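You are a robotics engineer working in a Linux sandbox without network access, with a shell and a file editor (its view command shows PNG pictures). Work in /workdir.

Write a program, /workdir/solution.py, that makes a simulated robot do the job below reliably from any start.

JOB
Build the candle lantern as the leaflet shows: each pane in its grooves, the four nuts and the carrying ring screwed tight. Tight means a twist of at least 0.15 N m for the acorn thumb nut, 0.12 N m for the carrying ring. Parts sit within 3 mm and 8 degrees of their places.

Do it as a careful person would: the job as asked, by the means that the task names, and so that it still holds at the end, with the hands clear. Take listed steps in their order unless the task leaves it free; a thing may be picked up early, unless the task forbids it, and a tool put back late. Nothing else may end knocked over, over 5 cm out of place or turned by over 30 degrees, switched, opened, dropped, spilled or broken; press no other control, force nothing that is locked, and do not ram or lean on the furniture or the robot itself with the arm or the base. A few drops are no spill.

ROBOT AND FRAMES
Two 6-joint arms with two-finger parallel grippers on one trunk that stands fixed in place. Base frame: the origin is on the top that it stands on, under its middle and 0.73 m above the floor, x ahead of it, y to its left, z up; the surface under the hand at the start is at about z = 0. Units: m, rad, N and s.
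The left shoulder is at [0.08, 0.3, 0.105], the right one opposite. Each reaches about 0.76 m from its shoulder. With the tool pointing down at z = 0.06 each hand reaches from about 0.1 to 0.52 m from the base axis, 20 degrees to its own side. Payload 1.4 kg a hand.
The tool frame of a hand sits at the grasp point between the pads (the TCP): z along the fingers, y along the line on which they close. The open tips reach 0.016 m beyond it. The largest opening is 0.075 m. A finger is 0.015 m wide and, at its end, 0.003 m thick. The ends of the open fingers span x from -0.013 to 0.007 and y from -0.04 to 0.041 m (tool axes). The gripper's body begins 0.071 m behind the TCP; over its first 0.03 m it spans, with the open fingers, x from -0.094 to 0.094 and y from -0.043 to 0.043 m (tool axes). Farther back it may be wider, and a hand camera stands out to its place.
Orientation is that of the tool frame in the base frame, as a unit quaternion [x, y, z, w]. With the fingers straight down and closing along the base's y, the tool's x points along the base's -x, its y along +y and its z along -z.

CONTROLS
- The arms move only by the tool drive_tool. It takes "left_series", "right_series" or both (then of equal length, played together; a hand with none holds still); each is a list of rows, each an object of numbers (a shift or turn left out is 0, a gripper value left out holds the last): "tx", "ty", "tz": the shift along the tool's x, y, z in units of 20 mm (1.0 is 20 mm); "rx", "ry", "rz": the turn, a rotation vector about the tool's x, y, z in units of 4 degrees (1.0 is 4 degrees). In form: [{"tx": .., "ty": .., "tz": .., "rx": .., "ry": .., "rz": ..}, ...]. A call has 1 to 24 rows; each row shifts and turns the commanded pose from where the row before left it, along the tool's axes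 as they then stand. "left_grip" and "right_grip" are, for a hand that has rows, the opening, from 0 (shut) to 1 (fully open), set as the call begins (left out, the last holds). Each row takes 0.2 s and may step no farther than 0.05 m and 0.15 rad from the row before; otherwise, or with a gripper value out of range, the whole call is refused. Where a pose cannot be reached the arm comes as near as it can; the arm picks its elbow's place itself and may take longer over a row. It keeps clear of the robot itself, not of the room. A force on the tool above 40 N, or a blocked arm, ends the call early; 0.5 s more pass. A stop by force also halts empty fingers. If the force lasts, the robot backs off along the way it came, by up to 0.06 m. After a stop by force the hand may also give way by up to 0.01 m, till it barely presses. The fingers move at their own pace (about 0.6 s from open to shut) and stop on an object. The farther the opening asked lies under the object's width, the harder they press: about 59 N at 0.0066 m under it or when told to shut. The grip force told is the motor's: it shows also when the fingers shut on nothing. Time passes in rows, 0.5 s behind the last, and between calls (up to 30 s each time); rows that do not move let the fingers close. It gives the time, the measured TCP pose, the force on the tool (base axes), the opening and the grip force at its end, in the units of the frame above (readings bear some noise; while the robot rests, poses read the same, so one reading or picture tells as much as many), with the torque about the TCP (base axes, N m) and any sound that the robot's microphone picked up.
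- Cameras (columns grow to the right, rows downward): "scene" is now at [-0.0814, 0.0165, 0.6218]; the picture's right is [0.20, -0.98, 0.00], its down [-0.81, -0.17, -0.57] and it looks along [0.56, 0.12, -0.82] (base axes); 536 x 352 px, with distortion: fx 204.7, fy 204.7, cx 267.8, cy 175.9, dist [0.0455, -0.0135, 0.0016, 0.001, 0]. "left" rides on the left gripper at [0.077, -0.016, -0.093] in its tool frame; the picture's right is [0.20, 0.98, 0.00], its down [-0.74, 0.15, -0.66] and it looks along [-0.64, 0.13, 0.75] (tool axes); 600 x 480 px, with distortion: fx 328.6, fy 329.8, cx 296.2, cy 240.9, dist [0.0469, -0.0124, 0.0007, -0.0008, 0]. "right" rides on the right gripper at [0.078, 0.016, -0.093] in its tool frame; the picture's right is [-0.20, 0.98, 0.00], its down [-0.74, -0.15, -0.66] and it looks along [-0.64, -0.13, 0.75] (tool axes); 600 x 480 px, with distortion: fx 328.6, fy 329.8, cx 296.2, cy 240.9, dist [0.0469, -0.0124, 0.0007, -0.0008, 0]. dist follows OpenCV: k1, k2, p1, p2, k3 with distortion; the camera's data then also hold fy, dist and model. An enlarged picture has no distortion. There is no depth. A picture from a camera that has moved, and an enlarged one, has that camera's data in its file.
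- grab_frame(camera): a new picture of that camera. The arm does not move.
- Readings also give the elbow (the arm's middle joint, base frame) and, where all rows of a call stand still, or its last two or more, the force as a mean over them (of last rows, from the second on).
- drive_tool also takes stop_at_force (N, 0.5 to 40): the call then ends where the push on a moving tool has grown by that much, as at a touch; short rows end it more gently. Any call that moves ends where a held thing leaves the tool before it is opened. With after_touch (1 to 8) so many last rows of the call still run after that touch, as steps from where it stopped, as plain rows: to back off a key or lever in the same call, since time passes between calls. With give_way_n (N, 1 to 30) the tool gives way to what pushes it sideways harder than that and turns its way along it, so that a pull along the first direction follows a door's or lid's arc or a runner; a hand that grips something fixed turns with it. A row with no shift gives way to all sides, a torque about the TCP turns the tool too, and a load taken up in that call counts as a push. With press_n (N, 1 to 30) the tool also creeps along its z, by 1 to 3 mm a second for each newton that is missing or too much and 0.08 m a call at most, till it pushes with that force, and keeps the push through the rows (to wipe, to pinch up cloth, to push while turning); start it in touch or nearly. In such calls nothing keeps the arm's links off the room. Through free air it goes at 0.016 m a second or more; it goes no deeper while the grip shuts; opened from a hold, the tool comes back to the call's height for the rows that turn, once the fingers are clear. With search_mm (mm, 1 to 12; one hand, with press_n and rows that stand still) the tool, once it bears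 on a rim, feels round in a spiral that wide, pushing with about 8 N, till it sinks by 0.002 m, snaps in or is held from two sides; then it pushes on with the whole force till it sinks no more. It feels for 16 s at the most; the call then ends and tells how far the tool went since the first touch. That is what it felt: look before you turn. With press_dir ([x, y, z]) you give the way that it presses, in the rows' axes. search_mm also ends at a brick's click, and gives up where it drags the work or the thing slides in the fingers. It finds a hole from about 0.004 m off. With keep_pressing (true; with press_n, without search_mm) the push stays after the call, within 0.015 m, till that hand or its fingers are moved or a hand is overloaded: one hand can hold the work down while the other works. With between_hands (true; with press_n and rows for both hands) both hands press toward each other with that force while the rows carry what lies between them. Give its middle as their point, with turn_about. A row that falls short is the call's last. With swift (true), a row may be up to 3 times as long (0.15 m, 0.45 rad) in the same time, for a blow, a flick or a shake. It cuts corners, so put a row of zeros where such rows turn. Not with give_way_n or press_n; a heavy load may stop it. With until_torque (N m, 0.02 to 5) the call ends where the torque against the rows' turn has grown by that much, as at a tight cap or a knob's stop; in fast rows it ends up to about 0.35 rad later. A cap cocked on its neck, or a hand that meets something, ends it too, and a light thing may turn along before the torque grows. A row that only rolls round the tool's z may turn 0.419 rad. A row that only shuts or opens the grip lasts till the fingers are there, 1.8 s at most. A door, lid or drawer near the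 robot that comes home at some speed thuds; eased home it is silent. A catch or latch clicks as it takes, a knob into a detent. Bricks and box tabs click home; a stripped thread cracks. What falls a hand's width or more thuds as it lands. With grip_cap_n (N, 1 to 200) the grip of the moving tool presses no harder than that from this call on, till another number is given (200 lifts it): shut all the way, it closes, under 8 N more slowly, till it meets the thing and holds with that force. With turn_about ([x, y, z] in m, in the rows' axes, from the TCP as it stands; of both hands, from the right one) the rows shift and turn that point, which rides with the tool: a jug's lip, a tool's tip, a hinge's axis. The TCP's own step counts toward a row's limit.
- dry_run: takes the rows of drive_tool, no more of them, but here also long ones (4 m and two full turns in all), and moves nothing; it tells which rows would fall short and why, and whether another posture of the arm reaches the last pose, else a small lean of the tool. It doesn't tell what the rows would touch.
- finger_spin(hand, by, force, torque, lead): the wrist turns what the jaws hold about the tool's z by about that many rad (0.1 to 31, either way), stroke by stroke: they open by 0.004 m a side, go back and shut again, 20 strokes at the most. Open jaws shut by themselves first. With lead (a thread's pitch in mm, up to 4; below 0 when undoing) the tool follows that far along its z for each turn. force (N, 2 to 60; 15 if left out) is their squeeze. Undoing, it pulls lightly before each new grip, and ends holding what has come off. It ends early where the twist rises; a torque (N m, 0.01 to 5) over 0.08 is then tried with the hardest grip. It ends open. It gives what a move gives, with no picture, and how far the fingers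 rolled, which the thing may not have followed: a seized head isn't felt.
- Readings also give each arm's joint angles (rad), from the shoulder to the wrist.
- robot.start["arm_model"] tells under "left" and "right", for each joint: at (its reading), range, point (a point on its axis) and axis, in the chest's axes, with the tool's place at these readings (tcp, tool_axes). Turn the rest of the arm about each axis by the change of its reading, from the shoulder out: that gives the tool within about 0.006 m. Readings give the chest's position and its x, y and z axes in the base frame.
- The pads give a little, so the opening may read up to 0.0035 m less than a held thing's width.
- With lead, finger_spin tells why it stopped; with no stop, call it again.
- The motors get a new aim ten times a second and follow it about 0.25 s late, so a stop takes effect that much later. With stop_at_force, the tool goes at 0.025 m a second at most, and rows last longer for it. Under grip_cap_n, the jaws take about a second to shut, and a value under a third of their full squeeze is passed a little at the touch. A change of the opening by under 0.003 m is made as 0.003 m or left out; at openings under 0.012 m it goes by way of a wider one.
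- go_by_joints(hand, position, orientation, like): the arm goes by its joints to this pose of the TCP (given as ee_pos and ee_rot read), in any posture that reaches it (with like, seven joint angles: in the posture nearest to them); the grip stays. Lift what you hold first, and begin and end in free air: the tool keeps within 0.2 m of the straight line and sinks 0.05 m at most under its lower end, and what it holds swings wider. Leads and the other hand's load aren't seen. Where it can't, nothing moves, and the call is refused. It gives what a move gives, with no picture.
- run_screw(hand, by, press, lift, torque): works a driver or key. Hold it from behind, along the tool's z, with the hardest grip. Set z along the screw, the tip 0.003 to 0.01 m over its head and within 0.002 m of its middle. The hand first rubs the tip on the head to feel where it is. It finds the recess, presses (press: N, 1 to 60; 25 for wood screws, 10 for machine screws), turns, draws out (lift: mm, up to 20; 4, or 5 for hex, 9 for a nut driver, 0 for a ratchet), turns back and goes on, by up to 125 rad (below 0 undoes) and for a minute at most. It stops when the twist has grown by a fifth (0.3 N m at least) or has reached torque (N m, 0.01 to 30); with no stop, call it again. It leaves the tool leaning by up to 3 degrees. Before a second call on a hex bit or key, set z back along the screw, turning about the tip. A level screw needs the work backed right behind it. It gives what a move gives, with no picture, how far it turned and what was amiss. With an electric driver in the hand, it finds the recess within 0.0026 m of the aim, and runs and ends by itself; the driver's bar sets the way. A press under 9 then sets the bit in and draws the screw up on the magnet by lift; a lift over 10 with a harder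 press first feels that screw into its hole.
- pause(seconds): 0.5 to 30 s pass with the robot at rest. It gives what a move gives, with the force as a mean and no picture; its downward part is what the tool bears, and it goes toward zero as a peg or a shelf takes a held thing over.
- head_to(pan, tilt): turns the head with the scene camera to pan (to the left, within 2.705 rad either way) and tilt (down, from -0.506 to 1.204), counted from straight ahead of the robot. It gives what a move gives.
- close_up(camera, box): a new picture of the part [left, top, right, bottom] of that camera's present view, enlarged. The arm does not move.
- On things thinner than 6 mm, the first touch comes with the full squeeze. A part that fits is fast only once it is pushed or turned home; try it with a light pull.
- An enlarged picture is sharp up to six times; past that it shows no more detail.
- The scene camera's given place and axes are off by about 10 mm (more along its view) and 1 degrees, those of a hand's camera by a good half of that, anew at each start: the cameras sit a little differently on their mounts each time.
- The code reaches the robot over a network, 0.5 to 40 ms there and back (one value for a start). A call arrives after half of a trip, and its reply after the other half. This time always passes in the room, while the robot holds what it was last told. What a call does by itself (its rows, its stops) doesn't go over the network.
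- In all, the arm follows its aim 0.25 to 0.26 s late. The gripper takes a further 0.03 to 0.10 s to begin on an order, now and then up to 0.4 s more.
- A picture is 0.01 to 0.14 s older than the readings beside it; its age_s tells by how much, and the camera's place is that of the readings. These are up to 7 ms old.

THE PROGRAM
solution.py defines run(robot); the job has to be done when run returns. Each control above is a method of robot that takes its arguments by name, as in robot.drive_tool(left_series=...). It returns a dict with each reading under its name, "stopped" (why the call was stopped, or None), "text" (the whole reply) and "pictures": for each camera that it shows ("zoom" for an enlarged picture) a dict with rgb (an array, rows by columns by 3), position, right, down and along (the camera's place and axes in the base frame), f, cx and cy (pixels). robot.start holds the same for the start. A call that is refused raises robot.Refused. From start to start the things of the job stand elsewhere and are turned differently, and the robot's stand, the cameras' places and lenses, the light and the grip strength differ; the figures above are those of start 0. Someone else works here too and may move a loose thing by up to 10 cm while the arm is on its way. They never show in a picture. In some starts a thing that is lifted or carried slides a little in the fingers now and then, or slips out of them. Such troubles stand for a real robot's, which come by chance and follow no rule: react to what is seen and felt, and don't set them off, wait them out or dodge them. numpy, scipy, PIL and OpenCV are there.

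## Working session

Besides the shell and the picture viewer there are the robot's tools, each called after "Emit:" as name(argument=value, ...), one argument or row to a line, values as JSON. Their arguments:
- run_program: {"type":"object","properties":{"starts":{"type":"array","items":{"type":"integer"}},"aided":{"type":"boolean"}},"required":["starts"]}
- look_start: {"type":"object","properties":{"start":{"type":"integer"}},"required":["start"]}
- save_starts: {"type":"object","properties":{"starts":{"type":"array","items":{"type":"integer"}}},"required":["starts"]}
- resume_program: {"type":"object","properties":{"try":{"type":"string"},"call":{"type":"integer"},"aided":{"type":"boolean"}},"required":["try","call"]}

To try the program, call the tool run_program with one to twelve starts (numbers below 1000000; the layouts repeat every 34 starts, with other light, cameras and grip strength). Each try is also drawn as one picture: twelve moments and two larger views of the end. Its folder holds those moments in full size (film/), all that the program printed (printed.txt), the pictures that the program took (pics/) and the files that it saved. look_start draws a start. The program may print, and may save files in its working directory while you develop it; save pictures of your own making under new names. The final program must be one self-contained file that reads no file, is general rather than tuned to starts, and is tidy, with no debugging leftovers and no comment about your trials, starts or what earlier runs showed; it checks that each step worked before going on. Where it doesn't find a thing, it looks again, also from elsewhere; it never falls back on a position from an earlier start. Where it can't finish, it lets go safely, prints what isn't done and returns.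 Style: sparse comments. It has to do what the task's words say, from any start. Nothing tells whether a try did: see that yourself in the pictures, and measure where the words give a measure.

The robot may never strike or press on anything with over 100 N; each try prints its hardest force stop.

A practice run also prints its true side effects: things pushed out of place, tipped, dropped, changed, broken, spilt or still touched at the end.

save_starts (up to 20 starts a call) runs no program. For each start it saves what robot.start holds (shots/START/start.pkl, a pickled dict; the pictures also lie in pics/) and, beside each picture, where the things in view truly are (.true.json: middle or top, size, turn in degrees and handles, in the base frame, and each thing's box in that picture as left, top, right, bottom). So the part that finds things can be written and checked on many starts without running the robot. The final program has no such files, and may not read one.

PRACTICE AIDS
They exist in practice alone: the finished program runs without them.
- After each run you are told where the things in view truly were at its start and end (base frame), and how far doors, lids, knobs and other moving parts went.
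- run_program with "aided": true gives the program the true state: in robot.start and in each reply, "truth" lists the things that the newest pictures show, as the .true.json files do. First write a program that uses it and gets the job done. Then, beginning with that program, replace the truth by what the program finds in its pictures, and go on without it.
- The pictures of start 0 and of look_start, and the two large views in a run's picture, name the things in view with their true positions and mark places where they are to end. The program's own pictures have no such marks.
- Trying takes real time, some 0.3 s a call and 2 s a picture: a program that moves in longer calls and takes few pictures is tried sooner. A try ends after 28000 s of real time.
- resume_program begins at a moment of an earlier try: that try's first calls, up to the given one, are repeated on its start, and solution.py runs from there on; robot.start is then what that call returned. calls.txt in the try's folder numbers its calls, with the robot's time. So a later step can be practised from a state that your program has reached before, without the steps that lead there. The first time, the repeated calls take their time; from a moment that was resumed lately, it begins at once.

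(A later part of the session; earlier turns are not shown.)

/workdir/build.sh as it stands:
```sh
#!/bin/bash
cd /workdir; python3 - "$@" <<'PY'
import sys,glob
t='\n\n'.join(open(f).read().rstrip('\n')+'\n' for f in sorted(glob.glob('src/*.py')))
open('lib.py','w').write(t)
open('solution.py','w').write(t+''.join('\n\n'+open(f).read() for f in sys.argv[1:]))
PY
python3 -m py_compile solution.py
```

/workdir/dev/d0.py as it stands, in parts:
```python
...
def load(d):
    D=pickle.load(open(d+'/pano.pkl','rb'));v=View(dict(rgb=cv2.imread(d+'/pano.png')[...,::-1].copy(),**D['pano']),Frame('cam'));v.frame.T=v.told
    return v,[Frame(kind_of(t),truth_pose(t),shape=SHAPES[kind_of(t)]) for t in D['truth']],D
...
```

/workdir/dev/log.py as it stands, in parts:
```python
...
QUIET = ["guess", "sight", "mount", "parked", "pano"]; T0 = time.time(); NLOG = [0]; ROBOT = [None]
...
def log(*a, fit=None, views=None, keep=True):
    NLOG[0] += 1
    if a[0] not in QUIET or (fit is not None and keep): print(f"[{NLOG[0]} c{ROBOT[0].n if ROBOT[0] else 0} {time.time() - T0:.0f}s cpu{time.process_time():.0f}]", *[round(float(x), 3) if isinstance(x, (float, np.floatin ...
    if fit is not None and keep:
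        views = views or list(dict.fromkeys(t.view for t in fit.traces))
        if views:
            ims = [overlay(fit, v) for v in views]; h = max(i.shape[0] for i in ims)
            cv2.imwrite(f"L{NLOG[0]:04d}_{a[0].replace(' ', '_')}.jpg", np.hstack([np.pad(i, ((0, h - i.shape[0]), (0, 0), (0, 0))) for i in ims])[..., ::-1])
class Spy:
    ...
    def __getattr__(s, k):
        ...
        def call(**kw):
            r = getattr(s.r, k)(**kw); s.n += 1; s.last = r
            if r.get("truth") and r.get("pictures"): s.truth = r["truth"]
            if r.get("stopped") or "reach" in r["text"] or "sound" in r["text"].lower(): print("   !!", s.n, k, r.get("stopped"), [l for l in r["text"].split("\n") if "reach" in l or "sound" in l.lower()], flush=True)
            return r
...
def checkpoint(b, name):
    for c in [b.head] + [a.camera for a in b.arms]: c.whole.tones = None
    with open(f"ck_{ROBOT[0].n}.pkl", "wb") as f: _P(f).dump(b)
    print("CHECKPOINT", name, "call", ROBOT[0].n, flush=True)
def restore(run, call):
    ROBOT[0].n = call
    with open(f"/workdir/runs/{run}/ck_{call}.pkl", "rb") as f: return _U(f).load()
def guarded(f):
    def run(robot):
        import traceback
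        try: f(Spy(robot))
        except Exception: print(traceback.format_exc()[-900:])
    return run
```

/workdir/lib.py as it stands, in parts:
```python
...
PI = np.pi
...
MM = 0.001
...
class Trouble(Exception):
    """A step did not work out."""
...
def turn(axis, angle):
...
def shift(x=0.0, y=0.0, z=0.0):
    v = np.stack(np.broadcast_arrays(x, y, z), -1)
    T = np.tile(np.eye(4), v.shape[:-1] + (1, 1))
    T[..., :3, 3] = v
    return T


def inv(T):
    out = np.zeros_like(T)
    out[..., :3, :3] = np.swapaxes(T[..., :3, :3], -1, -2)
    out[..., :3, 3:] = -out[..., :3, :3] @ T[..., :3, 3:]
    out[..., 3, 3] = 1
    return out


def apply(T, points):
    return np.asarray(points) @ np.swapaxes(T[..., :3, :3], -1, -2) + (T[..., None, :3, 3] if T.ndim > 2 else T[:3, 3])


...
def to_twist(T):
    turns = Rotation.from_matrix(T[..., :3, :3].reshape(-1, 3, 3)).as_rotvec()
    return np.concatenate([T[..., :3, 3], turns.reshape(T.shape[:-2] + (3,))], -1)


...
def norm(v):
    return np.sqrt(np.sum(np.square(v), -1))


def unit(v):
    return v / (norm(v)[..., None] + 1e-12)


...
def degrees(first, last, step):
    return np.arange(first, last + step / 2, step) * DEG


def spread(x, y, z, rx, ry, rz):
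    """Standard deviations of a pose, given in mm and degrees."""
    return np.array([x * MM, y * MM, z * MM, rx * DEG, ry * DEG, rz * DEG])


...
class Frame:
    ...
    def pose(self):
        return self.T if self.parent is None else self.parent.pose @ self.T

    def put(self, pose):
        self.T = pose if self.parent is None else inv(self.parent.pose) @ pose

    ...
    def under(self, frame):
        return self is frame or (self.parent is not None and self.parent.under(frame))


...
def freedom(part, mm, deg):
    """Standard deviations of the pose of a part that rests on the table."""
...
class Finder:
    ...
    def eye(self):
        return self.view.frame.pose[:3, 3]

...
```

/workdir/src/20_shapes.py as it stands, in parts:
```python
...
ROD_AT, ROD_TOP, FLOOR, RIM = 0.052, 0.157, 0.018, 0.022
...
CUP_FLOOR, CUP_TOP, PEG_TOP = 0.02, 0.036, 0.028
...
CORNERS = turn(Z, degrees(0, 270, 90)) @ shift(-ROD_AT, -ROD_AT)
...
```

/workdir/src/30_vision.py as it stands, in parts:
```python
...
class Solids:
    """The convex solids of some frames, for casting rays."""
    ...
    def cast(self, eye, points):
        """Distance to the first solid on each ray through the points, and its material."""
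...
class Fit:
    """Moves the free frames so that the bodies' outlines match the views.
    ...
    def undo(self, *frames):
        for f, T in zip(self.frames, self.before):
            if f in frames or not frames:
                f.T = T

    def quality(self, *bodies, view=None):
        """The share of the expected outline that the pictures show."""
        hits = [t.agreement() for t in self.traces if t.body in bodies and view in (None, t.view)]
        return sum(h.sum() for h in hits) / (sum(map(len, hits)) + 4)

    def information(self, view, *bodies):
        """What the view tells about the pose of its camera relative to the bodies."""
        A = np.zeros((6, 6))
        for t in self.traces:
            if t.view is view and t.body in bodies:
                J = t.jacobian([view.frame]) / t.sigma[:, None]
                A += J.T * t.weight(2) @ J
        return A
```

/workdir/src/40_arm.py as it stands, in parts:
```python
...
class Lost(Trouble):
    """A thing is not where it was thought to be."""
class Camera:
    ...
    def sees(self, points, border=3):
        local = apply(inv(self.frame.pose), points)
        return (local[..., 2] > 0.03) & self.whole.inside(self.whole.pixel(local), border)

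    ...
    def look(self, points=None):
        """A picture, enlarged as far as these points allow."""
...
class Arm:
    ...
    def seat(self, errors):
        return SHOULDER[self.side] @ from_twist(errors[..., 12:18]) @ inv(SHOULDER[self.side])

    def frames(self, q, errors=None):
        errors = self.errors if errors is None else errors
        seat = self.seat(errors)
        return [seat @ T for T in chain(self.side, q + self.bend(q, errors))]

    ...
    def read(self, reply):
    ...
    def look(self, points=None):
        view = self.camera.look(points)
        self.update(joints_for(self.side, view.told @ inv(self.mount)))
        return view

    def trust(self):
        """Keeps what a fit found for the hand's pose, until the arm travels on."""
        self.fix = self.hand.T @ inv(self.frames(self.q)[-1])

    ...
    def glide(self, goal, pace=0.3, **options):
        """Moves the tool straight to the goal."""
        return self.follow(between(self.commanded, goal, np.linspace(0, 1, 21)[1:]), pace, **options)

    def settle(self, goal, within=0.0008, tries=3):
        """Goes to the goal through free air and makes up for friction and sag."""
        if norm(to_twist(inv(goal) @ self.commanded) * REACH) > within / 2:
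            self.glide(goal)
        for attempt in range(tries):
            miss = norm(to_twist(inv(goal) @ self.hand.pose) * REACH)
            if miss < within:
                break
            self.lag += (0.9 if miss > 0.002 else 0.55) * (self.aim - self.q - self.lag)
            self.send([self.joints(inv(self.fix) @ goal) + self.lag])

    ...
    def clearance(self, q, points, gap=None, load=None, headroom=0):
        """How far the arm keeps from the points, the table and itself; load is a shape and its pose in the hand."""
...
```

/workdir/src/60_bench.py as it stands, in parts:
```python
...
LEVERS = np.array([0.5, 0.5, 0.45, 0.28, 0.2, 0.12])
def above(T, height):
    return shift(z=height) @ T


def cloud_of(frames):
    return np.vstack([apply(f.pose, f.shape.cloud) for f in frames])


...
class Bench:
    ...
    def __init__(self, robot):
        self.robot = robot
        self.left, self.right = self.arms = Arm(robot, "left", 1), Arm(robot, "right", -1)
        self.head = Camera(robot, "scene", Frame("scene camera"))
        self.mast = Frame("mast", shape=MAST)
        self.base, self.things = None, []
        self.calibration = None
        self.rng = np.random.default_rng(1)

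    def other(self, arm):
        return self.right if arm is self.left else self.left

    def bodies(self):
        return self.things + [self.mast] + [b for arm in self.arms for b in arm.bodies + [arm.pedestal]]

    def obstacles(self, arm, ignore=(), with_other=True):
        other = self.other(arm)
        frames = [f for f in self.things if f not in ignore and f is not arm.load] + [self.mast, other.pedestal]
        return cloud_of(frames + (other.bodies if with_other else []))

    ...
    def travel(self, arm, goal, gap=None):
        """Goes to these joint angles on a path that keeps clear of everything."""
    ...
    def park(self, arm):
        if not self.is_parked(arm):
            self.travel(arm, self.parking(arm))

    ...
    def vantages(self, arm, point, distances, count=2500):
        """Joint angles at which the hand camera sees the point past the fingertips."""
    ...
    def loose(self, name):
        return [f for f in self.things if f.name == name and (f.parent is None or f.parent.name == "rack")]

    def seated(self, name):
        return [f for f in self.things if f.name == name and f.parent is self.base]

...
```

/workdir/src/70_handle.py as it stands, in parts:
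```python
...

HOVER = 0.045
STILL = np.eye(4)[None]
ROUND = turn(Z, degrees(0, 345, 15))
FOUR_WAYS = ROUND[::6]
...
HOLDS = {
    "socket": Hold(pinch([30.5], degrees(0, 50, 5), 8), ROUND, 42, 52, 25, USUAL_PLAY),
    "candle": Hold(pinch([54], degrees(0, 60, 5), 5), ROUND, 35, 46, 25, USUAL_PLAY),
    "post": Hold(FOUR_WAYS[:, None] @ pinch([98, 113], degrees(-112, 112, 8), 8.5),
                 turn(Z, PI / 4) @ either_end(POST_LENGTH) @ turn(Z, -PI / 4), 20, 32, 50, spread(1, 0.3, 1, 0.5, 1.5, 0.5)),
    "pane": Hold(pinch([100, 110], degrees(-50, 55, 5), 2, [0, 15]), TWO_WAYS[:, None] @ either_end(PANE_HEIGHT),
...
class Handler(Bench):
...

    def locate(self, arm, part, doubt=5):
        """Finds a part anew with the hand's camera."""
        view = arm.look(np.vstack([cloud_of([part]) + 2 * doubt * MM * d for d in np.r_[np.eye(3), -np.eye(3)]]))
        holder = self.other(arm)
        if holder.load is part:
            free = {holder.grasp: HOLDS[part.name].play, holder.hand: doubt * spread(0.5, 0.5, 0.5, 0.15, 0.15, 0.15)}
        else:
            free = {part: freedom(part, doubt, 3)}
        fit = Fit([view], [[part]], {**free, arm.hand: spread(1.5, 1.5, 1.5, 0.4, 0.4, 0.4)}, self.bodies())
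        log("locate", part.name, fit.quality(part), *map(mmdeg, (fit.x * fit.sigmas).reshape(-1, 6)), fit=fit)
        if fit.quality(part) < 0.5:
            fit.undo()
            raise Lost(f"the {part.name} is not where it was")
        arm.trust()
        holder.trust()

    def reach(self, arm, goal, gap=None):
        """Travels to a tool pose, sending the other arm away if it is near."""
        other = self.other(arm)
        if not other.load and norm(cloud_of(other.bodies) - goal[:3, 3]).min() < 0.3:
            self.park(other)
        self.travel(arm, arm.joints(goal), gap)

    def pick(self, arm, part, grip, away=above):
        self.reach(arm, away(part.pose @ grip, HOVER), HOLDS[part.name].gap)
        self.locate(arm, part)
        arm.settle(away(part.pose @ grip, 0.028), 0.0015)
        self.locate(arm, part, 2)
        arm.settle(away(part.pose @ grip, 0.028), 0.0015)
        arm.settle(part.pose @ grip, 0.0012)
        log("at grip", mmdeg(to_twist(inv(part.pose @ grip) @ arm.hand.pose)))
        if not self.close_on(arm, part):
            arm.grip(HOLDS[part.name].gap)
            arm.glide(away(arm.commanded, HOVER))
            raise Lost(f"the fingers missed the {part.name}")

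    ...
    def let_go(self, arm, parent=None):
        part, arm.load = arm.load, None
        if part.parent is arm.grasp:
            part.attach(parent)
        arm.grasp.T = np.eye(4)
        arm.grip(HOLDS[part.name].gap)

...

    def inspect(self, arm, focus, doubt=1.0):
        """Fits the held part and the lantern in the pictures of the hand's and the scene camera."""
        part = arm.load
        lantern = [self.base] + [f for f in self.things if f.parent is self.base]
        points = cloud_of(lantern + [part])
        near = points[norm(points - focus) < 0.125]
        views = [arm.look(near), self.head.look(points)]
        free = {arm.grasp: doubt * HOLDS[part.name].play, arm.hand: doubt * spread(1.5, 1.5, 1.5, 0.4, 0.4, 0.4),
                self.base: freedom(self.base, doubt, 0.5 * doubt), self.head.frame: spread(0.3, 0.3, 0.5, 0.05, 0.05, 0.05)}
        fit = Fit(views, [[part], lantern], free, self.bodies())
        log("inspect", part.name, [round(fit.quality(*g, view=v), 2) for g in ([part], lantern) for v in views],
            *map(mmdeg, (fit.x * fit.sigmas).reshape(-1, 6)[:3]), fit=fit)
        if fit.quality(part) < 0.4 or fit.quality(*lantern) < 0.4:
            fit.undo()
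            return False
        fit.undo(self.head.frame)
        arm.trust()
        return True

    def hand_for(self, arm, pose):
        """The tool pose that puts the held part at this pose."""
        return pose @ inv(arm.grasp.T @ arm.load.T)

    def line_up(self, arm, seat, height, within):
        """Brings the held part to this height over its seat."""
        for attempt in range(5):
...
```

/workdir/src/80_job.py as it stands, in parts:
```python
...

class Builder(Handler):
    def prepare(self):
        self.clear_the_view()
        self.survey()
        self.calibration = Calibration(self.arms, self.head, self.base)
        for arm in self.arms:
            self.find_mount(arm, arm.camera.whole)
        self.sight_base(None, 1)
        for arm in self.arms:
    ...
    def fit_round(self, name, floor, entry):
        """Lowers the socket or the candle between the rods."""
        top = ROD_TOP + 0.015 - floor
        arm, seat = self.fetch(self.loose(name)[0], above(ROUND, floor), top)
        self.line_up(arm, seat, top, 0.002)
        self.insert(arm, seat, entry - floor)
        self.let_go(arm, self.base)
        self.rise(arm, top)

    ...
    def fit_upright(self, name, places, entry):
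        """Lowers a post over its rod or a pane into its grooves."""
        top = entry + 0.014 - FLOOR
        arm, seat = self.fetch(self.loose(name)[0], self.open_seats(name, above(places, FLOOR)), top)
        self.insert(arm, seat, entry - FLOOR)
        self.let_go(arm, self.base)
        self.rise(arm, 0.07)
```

View /tmp/a.png

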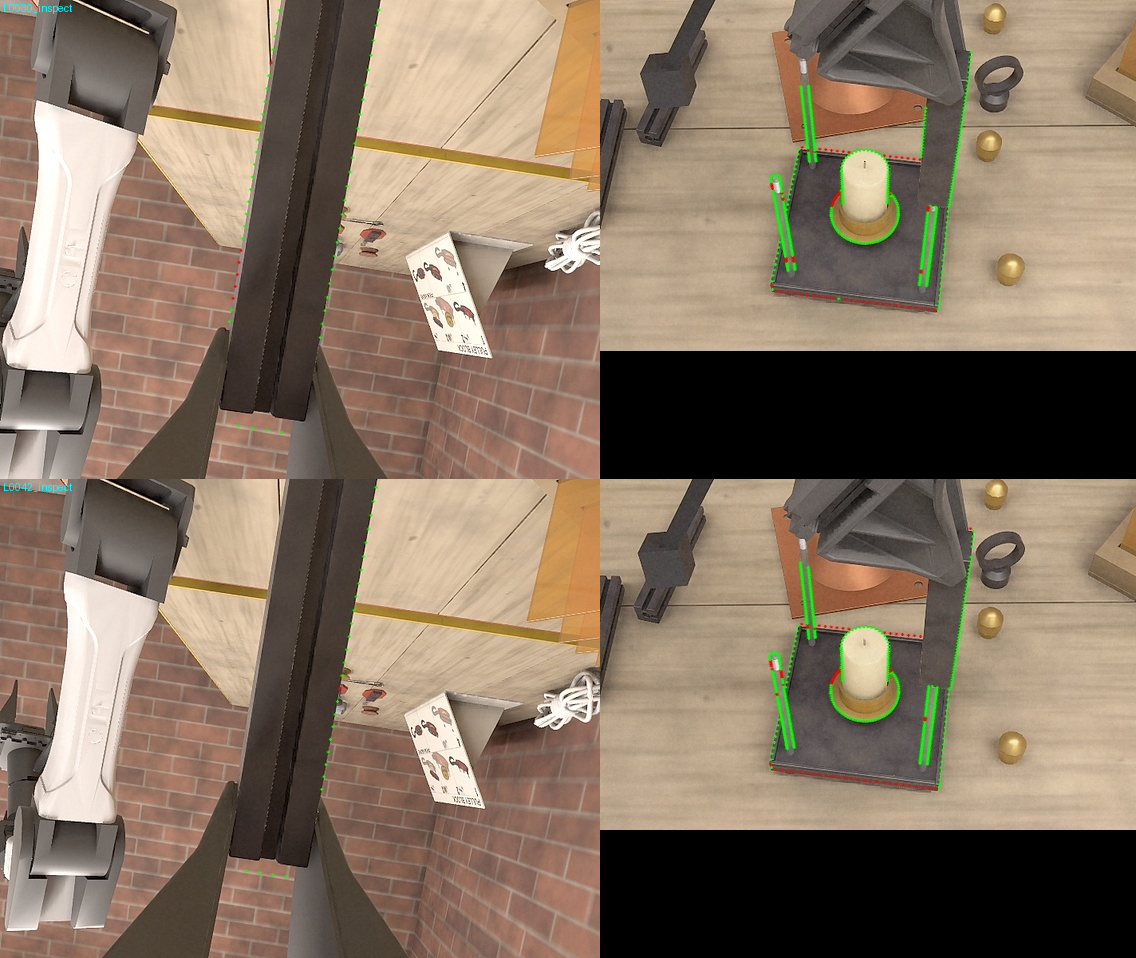

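```bash
cd /workdir/runs/022_start10 && python3 - <<'EOF'
import cv2,numpy as np,glob
a=cv2.imread(glob.glob('L0042*')[0])[:352,600:]
c=a[130:330,150:370];f=sorted(glob.glob('pics/*zoom*.png'))[-1];print(f,len(glob.glob('pics/*')))
b=cv2.imread(f)
cv2.imwrite('/tmp/a.png',np.hstack([cv2.resize(x,None,fx=3,fy=3,interpolation=cv2.INTER_CUBIC) for x in (c,(255*(b[130:330,150:370]/255)**.6).astype(np.uint8))]))
EOF
cat /workdir/dev/util.py | sed -n 20,60p; cat /workdir/dev/e1.py
```

```text
pics/335_zoom.png 78
def mmdeg(x): return np.r_[x[:3]*1000,x[3:]/DEG]
def readpose(r,side):
    T=shift(*r[side+'_ee_pos']);T[:3,:3]=Rotation.from_quat(r[side+'_ee_rot']).as_matrix();return T
from scipy.spatial import cKDTree
def refine(build,p0,sig,cases,its=6,width=4,names=None,prior=None):
    """cases: list of (views, bodies(to get shape), free dict, others). params in mm."""
    p=np.array(p0,float);n=len(p);sig=np.array(sig,float)
    for it in range(its):
        S=build(p);SP=[build(p+0.03*e) for e in np.eye(n)];A=np.diag(1/sig**2);b=-(p-p0)/sig**2;Q=[];fits=[]
        for views,bodies,free,others in cases:
            for o in bodies:o.shape=S
            f=Fit(views,[bodies],free,others,search=it==0);q=f.quality(*bodies);Q.append(q);fits.append(f)
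            if q<0.4: f.undo();continue
            m=len(f.x);AA=np.zeros((n+m,n+m));bb=np.zeros(n+m);AA[n:,n:]=np.eye(m)
            for t in f.traces:
                T=t.body.pose;eye=apply(inv(T),t.view.frame.pose[:3,3]);t.match(0,width if it<its/2 else 3);cols=[]
                for s in SP:
                    o=s.outline(eye);k=cKDTree(o[:,:6]*[1,1,1,.002,.002,.002]).query(t.rows[:,:6]*[1,1,1,.002,.002,.002])[1]
                    cols.append(np.sum(((o[k,:3]-t.rows[:,:3])@T[:3,:3].T)*t.slope,1)/0.03)
                C=np.column_stack(cols);ok=abs(C).max(1)<2.5*MM*norm(t.slope)
                J=np.c_[C,t.jacobian(f.frames)*f.sigmas]/t.sigma[:,None];w=t.weight(width if it<its/2 else 2)*ok
                AA+=J.T*w@J;bb+=J.T*w@t.miss()
            K=AA[:n,n:]@np.linalg.inv(AA[n:,n:]);A+=AA[:n,:n]-K@AA[n:,:n];b+=bb[:n]-K@bb[n:]
        p+=np.linalg.solve(A,b);print(it,np.round(np.median(Q),2),np.round(np.min(Q),2),p,flush=True)
    print('sd',np.sqrt(np.diag(np.linalg.inv(A))))
    return p,fits
def scatter(x,y,c=None,title='',w=260,h=150,yr=None):
    im=np.full((h,w,3),255,np.uint8);x=np.asarray(x,float);y=np.asarray(y,float)
    lo,hi=(y.min(),y.max()+1e-9) if yr is None else (np.median(y)-yr,np.median(y)+yr)
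    if x.min()<0<x.max(): u=int(10-x.min()/np.ptp(x)*(w-20));cv2.line(im,(u,0),(u,h),(200,200,200))
    for i in range(len(x)): cv2.circle(im,(int(10+(x[i]-x.min())/(np.ptp(x)+1e-9)*(w-20)),int(h-8-(y[i]-lo)/(hi-lo)*(h-28))),3,(0,0,0) if c is None else (255,0,0) if c[i]>0 else (0,0,255),-1)
    cv2.putText(im,f'{title} x{x.min():.2f}..{x.max():.2f} y{lo:.1f}..{hi:.1f}',(2,12),0,0.38,(0,90,0));cv2.rectangle(im,(0,0),(w-1,h-1),(128,128,128));return im
from d0 import *
import lib,sys
lib.log=lambda *a,**k:0
def sock(p):
    rc,rf,z0,z1,rb=p
    return Shape(0.002).lathe([(0,0),(rb,0),(rb,7),(9,9),(9,z0),(rf,z0),(rf,z1),(rc,z1),(rc,36),(0,36)],BRASS)
def cand(p):
    r,h=p
    return Shape(0.003).lathe([(0,0),(r-.9,0),(r,1),(r,h-1),(r-.9,h),(0,h)],WAX)
def ring(p):
    rb,hb,zc,R,r,w=p
    s = Shape(0.002).lathe([(0, 0), (rb, 0), (rb, hb), (7, 18), (0, 18)], DARK)
    hoop = shift(z=zc*MM) @ turn(X, PI / 2)
    s.lathe([(18, -w), (R, -w), (R, w), (r, w), (r, -w), (18, -w)], DARK, hoop, hollow=True)
    for k in range(8):
        s.solid(apply(hoop, [(q*MM*np.cos(a), q*MM*np.sin(a), z) for q in (r+.5,R) for a in (k*PI/4,(k+1)*PI/4) for z in (-w*MM,w*MM)]), DARK, False, False)
    return s
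def roof(p):
    h,t,rc,zc=p
    s = Shape().box((-h*MM,h*MM),(-h*MM,h*MM), (0, t*MM), COPPER)
    return s.lathe([(49, t), (17.2, 36), (17.2, zc-3), (rc, zc-3), (rc, zc), (0, zc)], COPPER)
def post(p):
    h,L=p*MM;return Shape(0.003).box((-h,h),(-h,h),(0,L),DARK)
def rack(p):
    a,b,h=p*MM;return Shape(0.004).box((-a,a),(-b,b),(0,h),WOOD)
def pane(p):
    a,h=p*MM;return Shape(0.004).box((-a,a),(-.0015,.0015),(0,h),AMBER)
M=dict(socket=(sock,[21.4,27.2,16,19,13.1],[2,1,3,3,1]),candle=(cand,[17.6,64],[1,1]),ring=(ring,[13,12,36,21,15.5,4],[1,3,2,1,1,1]),roof=(roof,[66,2.5,20,60.5],[1,1,1,2]),post=(post,[10,125],[1,1]),rack=(rack,[60,85,30],[3,3,3]),pane=(pane,[46.5,123],[1,1]))
C={k:[] for k in M}
for d in PANOS:
    v,th,D=load(d);Fit([v],[[t for t in th if t.name in('base','post','roof')]],{v.frame:spread(6,6,12,.8,.8,.8)})
    th=[t for t in th if t.name not in('ring','pane')];F=Finder(v,th);th+=F.find('ring',1)+F.find_rack(SLOTS)
    for t in th:
        if t.name in M:t.attach(None);C[t.name].append(([v],[t],{t:freedom(t,2,3)},th))
for k in sys.argv[1:]:
    print(k);p,f=refine(*M[k],C[k],its=4,width=6)
```

View /tmp/a.png

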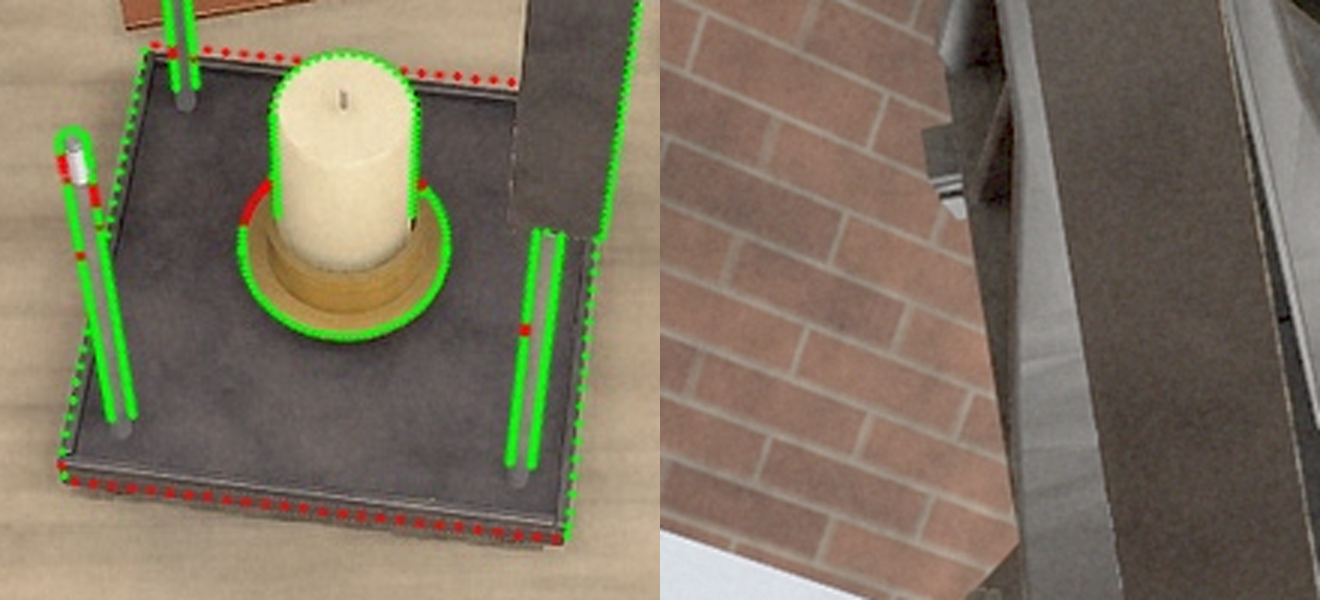

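```bash
cd /workdir && python3 - <<'EOF'
p='src/30_vision.py';s=open(p).read()
s=s.replace('''    def information(self, view''','''    def doubt(self, body, other, point):
        """The level direction in which a point of the body is least certain relative to the other, and by how much."""
        blocks = []
        for f in self.frames:
            a = f.pose[:2, :3] * (body.under(f) - other.under(f))
            blocks.append(np.c_[a, np.cross(apply(inv(f.pose), point), a)])
        values, vectors = np.linalg.eigh(np.hstack(blocks) @ self.covariance @ np.hstack(blocks).T)
        return np.sqrt(values[1]), np.r_[vectors[:, 1], 0]

    def information(self, view''')
open(p,'w').write(s)

p='src/40_arm.py';s=open(p).read()
s=s.replace('''    def trust(self):''','''    def snapshot(self, points):
        """A view that stays where it was taken when the arm moves on."""
        view = self.look(points)
        view.frame = Frame("eye", self.camera.frame.pose)
        return view

    def trust(self):''')
s=s.replace('''            if miss < within:
                break''','''            log("settle", self.name, mmdeg(to_twist(inv(goal) @ self.hand.pose)), self.lag * 1000)
            if miss < within:
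                break''')
open(p,'w').write(s)

p='src/70_handle.py';s=open(p).read()
s=s.replace("degrees(-112, 112, 8), 8.5)","degrees(-112, 112, 8), 10)")
a=s.index("    def locate(");b=s.index("    def reach(")
s=s[:a]+'''    def locate(self, arm, part, doubt):
        """Finds a part anew with the hand's camera; the doubt about its place is in mm."""
        view = arm.look(np.vstack([cloud_of([part]) + 3 * doubt * MM * d for d in np.r_[np.eye(3), -np.eye(3)]]))
        holder = self.other(arm)
        held = holder.load is part
        free = {holder.grasp: HOLDS[part.name].play} if held else {part: freedom(part, doubt, 3)}
        fit = Fit([view], [[part]], {**free, arm.hand: doubt * HAND_DOUBT}, self.bodies())
        log("locate", part.name, fit.quality(part), *map(mmdeg, (fit.x * fit.sigmas).reshape(-1, 6)), fit=fit)
        if fit.quality(part) > 0.5:
            return arm.trust()
        fit.undo()
        if not held:
            raise Lost(f"the {part.name} is not where it was")

'''+s[b:]
s=s.replace('''        self.locate(arm, part)
        arm.settle(away(part.pose @ grip, 0.028), 0.0015)
        self.locate(arm, part, 2)
        arm.settle(away(part.pose @ grip, 0.028), 0.0015)
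        arm.settle(part.pose @ grip, 0.0012)
''','''        self.locate(arm, part, 4)
        arm.settle(away(part.pose @ grip, 0.028), 0.0015)
        self.locate(arm, part, 2)
        arm.settle(away(part.pose @ grip, 0.028), 0.0015)
        arm.glide(part.pose @ grip, 0.2)
''')
s=s.replace("HOVER = 0.045\n","HOVER = 0.045\nHAND_DOUBT = spread(0.8, 0.8, 0.8, 0.17, 0.17, 0.17)\n")
a=s.index("    def inspect(")
s=s[:a].rstrip()+'''

    def hand_for(self, arm, pose):
        """The tool pose that puts the held part at this pose."""
        return pose @ inv(arm.grasp.T @ arm.load.T)
'''
open(p,'w').write(s)
EOF
cat > src/75_fit.py <<'EOF'
# ------------------------------------------------------------ fitting parts

# How far built-in parts can lie from their places.
SEATED_PLAY = {"post": spread(0.5, 0.5, 0.1, 0.3, 0.3, 3), "roof": spread(0.5, 0.5, 0.3, 0.1, 0.1, 0.4)}


class Fitter(Handler):
    """Lines held parts up by sight and lowers them into their seats."""

    def lantern(self):
        """The built-in parts by which the cameras find the lantern."""
        return [self.base] + self.seated("post") + self.seated("roof")

    def watch(self, observer, point, across):
        """Brings the free hand's camera to where it best sees a shift of the point across its view."""
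        holder = self.other(observer)
        q = self.vantages(observer, point, (0.15, 0.32), 5000)
        eyes = (observer.frames(q)[-1] @ observer.camera.frame.T)[:, :3, 3]
        rays = unit(point - eyes)
        rating = (-abs(rays @ across) - abs(rays[:, 2] + 0.2) - 1.5 * norm(point - eyes)
                  - 0.15 * norm((q - observer.q) * LEVERS))
        best = np.argsort(-rating)[:200]
        swept = [cloud_of(holder.bodies[:3]) - [0, 0, h] for h in (0.05, 0.1, 0.15)]
        best = best[observer.clearance(q[best], np.vstack([self.obstacles(observer)] + swept)) > 0.02][:40]
        solids = Solids([f for f in self.bodies() if f not in observer.bodies])
        marks = point + [(0, 0, h) for h in (-0.04, -0.025, -0.01, 0.01, 0.03)]
        for k in best:
            rating[k] += 2 * np.mean(solids.cast(eyes[k], marks)[0] > norm(marks - eyes[k]) - 0.025)
        if len(best):
            self.travel(observer, q[best[rating[best].argmax()]])
        return len(best) > 0

    def inspect(self, arm, doubt, limit):
        """Fits the held part and the lantern in the pictures, from more sides until the doubt is under the limit."""
        part, observer, lantern = arm.load, self.other(arm), self.lantern()
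        focus, points = part.pose[:3, 3], cloud_of(lantern + [part])
        near = points[norm(points - focus) < 0.11]
        views = [arm.look(np.r_[near, cloud_of([part])]), self.head.look(points)]
        if self.watching and observer.camera.sees(focus, 40):
            views.append(observer.snapshot(near))
        for attempt in range(3):
            free = {arm.grasp: doubt * HOLDS[part.name].play, arm.hand: 2 * doubt * HAND_DOUBT,
                    self.base: freedom(self.base, doubt, 0.5 * doubt), self.head.frame: 0.4 * HAND_DOUBT,
                    **{view.frame: 4 * HAND_DOUBT for view in views[2:]},
                    **{f: SEATED_PLAY[f.name] for f in lantern[1:]}}
            fit = Fit(views, [[part], lantern], free, self.bodies())
            size, direction = fit.doubt(part, self.base, focus)
            good = min(fit.quality(part), fit.quality(*lantern)) > 0.5
            log("inspect", part.name, [round(fit.quality(*g, view=v), 2) for g in ([part], lantern) for v in views], size * 1000,
                *map(mmdeg, (fit.x * fit.sigmas).reshape(-1, 6)[:3]), fit=fit, views=views)
            if (good and size < limit) or attempt == 2 or not self.watch(observer, focus, direction):
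                break
            self.watching = True
            fit.undo()
            views.append(observer.snapshot(near))
        fit.undo(*[self.head.frame][:good])
        arm.trust()
        return good

    def goal(self, arm, seat, height):
        return self.hand_for(arm, self.base.pose @ above(seat, height))

    def miss(self, arm, seat):
        """The held part's pose relative to its seat."""
        return to_twist(inv(self.base.pose @ seat) @ arm.load.pose)

    def line_up(self, arm, seat, height, doubt, limit):
        """Holds the part at this height over its seat, and looks until that changes little."""
        for attempt in range(3):
            arm.settle(self.goal(arm, seat, height), 0.0012)
            before = self.miss(arm, seat)
            if not self.inspect(arm, doubt, limit) and not self.inspect(arm, 5, limit):
                raise Lost(f"the {arm.load.name} or the lantern is not where it was")
            log("miss", mmdeg(self.miss(arm, seat)))
            if norm((self.miss(arm, seat) - before)[:3]) < 0.002 * doubt:
                break

    def lower(self, arm, seat, height, pace=0.1, **options):
        stopped = arm.glide(self.goal(arm, seat, height), pace, **options)
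        log("lowered", height * 1000, mmdeg(self.miss(arm, seat)), arm.force, stopped)
        return self.miss(arm, seat)[Z]

    def insert(self, arm, seat, entry, limit):
        """Lowers the held part into its seat; it meets its guide at the entry height."""
        self.watching = False
        self.line_up(arm, seat, entry + 0.014, 2, limit)
        for attempt in range(5):
            self.line_up(arm, seat, entry + 0.005, 0.7, limit)
            arm.settle(self.goal(arm, seat, entry + 0.003), 0.0006, 6)
            if self.lower(arm, seat, entry - 0.007) < entry - 0.004 and norm(self.miss(arm, seat)[:2]) < 0.0025:
                break
            self.lower(arm, seat, entry + 0.006)
        else:
            raise Trouble(f"the {arm.load.name} does not go in")
        depth = self.lower(arm, seat, -0.004, 0.2, stop_at_force=20)
        if depth > 0.002 or norm(self.miss(arm, seat)[:2]) > 0.003:
            raise Trouble(f"the {arm.load.name} does not go home")
        arm.load.put(self.base.pose @ seat)
        self.let_go(arm, self.base)
EOF
python3 - <<'EOF'
p='/workdir/src/80_job.py';s=open(p).read()
s=s.replace("class Builder(Handler)","class Builder(Fitter)")
s=s.replace('''        self.line_up(arm, seat, top, 0.002)
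        self.insert(arm, seat, entry - floor)
        self.let_go(arm, self.base)
''','''        self.line_up(arm, seat, top, 2, 0.001)
        self.insert(arm, seat, entry - floor, 0.0004)
''').replace('''        self.insert(arm, seat, entry - FLOOR)
        self.let_go(arm, self.base)
''','''        self.insert(arm, seat, entry - FLOOR, 0.0003)
''')
open(p,'w').write(s)
p='/workdir/src/60_bench.py';s=open(p).read()
s=s.replace("        self.calibration = None\n","        self.calibration, self.watching = None, False\n")
open(p,'w').write(s)
p='/workdir/dev/log.py';s=open(p).read()
s=s.replace('''    if a[0] not in QUIET or (fit is not None and keep): print(''','''    if a[0] not in QUIET or (fit is not None and keep): say(''').replace('def mmdeg(','''def say(*a, **k):
    with open("log.txt", "a") as f: print(*a, file=f)
def mmdeg(''').replace('print("   !!"','say("   !!"').replace("traceback.format_exc()[-900:]","''.join(l for l in traceback.format_exc().splitlines(True) if l.strip()[0] not in '~^')[-500:]")
open(p,'w').write(s)
EOF
cat > dev/r4.py <<'EOF'
@guarded
def run(robot):
    b = restore("017_start10", 189); b.watching = False
    for p in b.loose("post"): p.T = p.T @ turn(Z, PI)
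    b.seated("socket")[0].T = shift(z=FLOOR); b.seated("candle")[0].T = shift(z=FLOOR + CUP_FLOOR)
    b.park(b.left); b.park(b.right)
    for k in range(2):
        b.fit_upright("post", CORNERS, ROD_TOP); checkpoint(b, "post")
EOF
./build.sh dev/log.py dev/r4.py
```

```text
(no output)
```

Emit:
resume_program(
  try="017_start10",
  call=189,
)

```text
start 10: the program ran to its end; ended at 248 s after 19 calls; force stops 0; side effects: ln post3 is still touched; picture: runs/023_start10/film.png
truly, at the start (base frame, m): lantern base middle [0.268, -0.002, 0.079], turned -8.0 degrees; candle socket middle [0.192, 0.197, 0.018], turned -44.0 degrees; wax candle middle [0.294, -0.186, 0.032], turned -51.0 degrees; grooved corner post middle [0.424, 0.173, 0.01], turned -105.0 degrees; amber pane middle [0.39, -0.264, 0.067], turned -129.0 degrees; grooved corner post middle [0.338, 0.228, 0.01], turned -93.0 degrees; amber pane middle [0.427, -0.294, 0.067], turned -129.0 degrees; grooved corner post middle [0.277, 0.311, 0.01], turned -91.0 degrees; amber pane middle [0.455, -0.317, 0.067], turned -129.0 degrees; grooved corner post middle [0.231, 0.391, 0.01], turned -121.0 degrees; amber pane middle [0.488, -0.343, 0.067], turned -129.0 degrees; lantern roof middle [0.442, 0.009, 0.037], turned -169.0 degrees; acorn thumb nut middle [0.501, -0.128, 0.015], turned -146.0 degrees; acorn thumb nut middle [0.23, -0.118, 0.015], turned -79.0 degrees; acorn thumb nut middle [0.555, -0.136, 0.015], turned 123.0 degrees; acorn thumb nut middle [0.351, -0.111, 0.015], turned 69.0 degrees
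truly, at the end (base frame, m): lantern base middle [0.268, -0.002, 0.079], turned -8.0 degrees; candle socket middle [0.268, -0.003, 0.036], turned -113.0 degrees; wax candle middle [0.268, -0.002, 0.07], turned -69.0 degrees; grooved corner post middle [0.424, 0.173, 0.01], turned -105.0 degrees; amber pane middle [0.39, -0.264, 0.067], turned -129.0 degrees; grooved corner post middle [0.338, 0.228, 0.01], turned -93.0 degrees; amber pane middle [0.427, -0.294, 0.067], turned -129.0 degrees; grooved corner post middle [0.277, 0.311, 0.01], turned -91.0 degrees; grooved corner post middle [0.209, -0.04, 0.23], turned -8.0 degrees; amber pane middle [0.488, -0.343, 0.067], turned -129.0 degrees; lantern roof middle [0.442, 0.009, 0.037], turned -169.0 degrees; acorn thumb nut middle [0.501, -0.128, 0.015], turned -146.0 degrees; acorn thumb nut middle [0.23, -0.118, 0.015], turned -79.0 degrees; acorn thumb nut middle [0.555, -0.136, 0.015], turned 123.0 degrees; acorn thumb nut middle [0.351, -0.111, 0.015], turned 69.0 degrees; carrying ring middle [0.41, -0.121, 0.029], turned 103.0 degrees
eckpoint(b, "post")
  File "solution.py", line 1737, in fit_upright
    self.insert(arm, seat, entry - FLOOR, 0.0003)
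  File "solution.py", line 1690, in insert
    self.line_up(arm, seat, entry + 0.014, 2, limit)
  File "solution.py", line 1676, in line_up
    if not self.inspect(arm, doubt, limit) and not self.inspect(arm, 5, limit):
  File "solution.py", line 1660, in inspect
    fit.undo(*[self.head.frame][:good])
TypeError: slice indices must be integers or None or have an __index__ method
```

```bash
cd /workdir && cat > tools/l.sh <<'EOF'
#!/bin/bash
# l.sh [run-prefix] : compact log
d=$(ls -d /workdir/runs/${1:-}* | tail -1); sed -E 's/ +/ /g; s/\[ /[/g; s/ \]/]/g; s/ [0-9]+s cpu[0-9]+\]/]/; s/(-?)0\.([ \]])/0\2/g' $d/log.txt
EOF
chmod +x tools/l.sh; tools/l.sh | cut -c1-190 | head -90
```

```text
[1 c191] plan post 0.752 left [1.01, 0.0, 1.07, 1.09]
[2 c193] locate post 0.938 [-0.1 -0. -0.23 -0. -0.12 0.02] [2.72 -0.02 -4.24 0.86 0.7 0.57]
[3 c194] settle left [-0.03 -2.78 -1. 0.23 -0.04 0.12] [0. 0. 0. 0. 0. 0.]
[4 c195] settle left [0.67 0.9 0.94 0.01 0.02 0.07] [2.55 -4.15 7.88 1.46 -2. 2.64]
[5 c196] locate post 0.92 [-0.1 -0. 0.09 0. 0.05 0.] [0.28 0.06 -0.31 0. 0.03 0.01]
[6 c196] settle left [-0.3 -0.08 0.32 -0.04 0.02 -0.] [2.55 -4.15 7.88 1.46 -2. 2.64]
[7 c197] at grip [2.53 1.36 -2.18 0.08 0.67 -0.14]
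[8 c198] gripped post 19.9 52.9
[9 c201] settle left [10.87 -1.57 0.03 0.25 1.9 -1.25] [0. 0. 0. 0. 0. 0.]
[10 c202] settle left [0.91 -0.15 -0.97 -0.08 0.49 -0.33] [-4.37 1.3 -13.97 -24.42 8.39 -4.83]
[11 c203] settle left [0.73 -0.54 -0.01 -0.01 0.22 0.01] [-4.51 -0.13 -9.88 -31.77 11.3 -4.55]
[12 c205] inspect post [0.91, 0.9, 0.0, 0.88] 1.419 [0.48 1.42 0.7 -1.1 0.31 -0.62] [4.44 -0.51 -3.39 0.48 0.41 0.61] [-0.46 0.13 0. 0.01 -0.06 -0.09]
[13 c208] inspect post [0.8, 0.81, 0.78, 0.0, 0.88, 0.84] 0.265 [1.04 0.73 -2.42 -0.83 0.65 -0.48] [0.38 0.71 -2.82 -0.26 0. -0.31] [-0.46 0.34 0. -0.01 -0.1 -0.09]
```

```bash
cd /workdir && python3 - <<'EOF'
p='src/75_fit.py';s=open(p).read()
s=s.replace("        fit.undo(*[self.head.frame][:good])\n","        fit.undo(*([self.head.frame] if good else fit.frames))\n")
open(p,'w').write(s)
p='src/70_handle.py';s=open(p).read()
s=s.replace("        arm.glide(part.pose @ grip, 0.2)\n","        arm.settle(part.pose @ grip, 0.0012, 2)\n")
open(p,'w').write(s)
EOF
./build.sh dev/log.py dev/r4.py; cp runs/023_start10/L0013*.jpg /tmp/a.jpg
```

```text
(no output)
```

View /tmp/a.jpg

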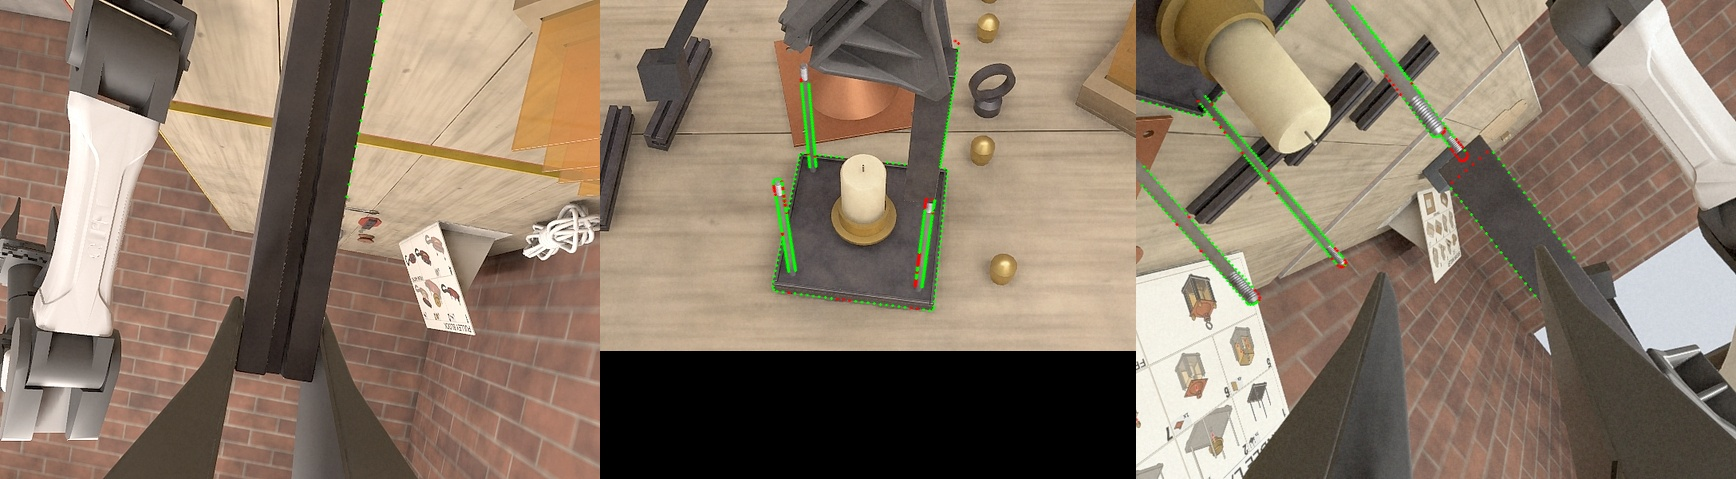

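Emit:
resume_program(
  try="017_start10",
  call=189,
)

```text
start 10: the program ran to its end; ended at 302 s after 121 calls; force stops 0; side effects: ln post3 is still touched; picture: runs/024_start10/film.png
truly, at the start (base frame, m): lantern base middle [0.268, -0.002, 0.079], turned -8.0 degrees; candle socket middle [0.192, 0.197, 0.018], turned -44.0 degrees; wax candle middle [0.294, -0.186, 0.032], turned -51.0 degrees; grooved corner post middle [0.424, 0.173, 0.01], turned -105.0 degrees; amber pane middle [0.39, -0.264, 0.067], turned -129.0 degrees; grooved corner post middle [0.338, 0.228, 0.01], turned -93.0 degrees; amber pane middle [0.427, -0.294, 0.067], turned -129.0 degrees; grooved corner post middle [0.277, 0.311, 0.01], turned -91.0 degrees; amber pane middle [0.455, -0.317, 0.067], turned -129.0 degrees; grooved corner post middle [0.231, 0.391, 0.01], turned -121.0 degrees; amber pane middle [0.488, -0.343, 0.067], turned -129.0 degrees; lantern roof middle [0.442, 0.009, 0.037], turned -169.0 degrees; acorn thumb nut middle [0.501, -0.128, 0.015], turned -146.0 degrees; acorn thumb nut middle [0.23, -0.118, 0.015], turned -79.0 degrees; acorn thumb nut middle [0.555, -0.136, 0.015], turned 123.0 degrees; acorn thumb nut middle [0.351, -0.111, 0.015], turned 69.0 degrees
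truly, at the end (base frame, m): lantern base middle [0.268, -0.002, 0.079], turned -8.0 degrees; candle socket middle [0.268, -0.003, 0.036], turned -113.0 degrees; wax candle middle [0.268, -0.002, 0.07], turned -69.0 degrees; grooved corner post middle [0.424, 0.173, 0.01], turned -105.0 degrees; grooved corner post middle [0.338, 0.228, 0.01], turned -93.0 degrees; grooved corner post middle [0.277, 0.311, 0.01], turned -91.0 degrees; grooved corner post middle [0.206, -0.048, 0.227], turned -9.0 degrees; lantern roof middle [0.442, 0.009, 0.037], turned -169.0 degrees; acorn thumb nut middle [0.501, -0.128, 0.015], turned -146.0 degrees; acorn thumb nut middle [0.23, -0.118, 0.015], turned -79.0 degrees; acorn thumb nut middle [0.555, -0.136, 0.015], turned 123.0 degrees; acorn thumb nut middle [0.351, -0.111, 0.015], turned 69.0 degrees; carrying ring middle [0.41, -0.121, 0.029], turned 103.0 degrees; pane rack middle [0.441, -0.305, 0.015], turned -129.0 degrees
Traceback (most recent call last):
  File "solution.py", line 1800, in run
    try: f(Spy(robot))
  File "solution.py", line 1812, in run
    b.fit_upright("post", CORNERS, ROD_TOP); checkpoint(b, "post")
  File "solution.py", line 1737, in fit_upright
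    self.insert(arm, seat, entry - FLOOR, 0.0003)
  File "solution.py", line 1698, in insert
    raise Trouble(f"the {arm.load.name} does not go in")
<run_path>.Trouble: the post does not go in
```

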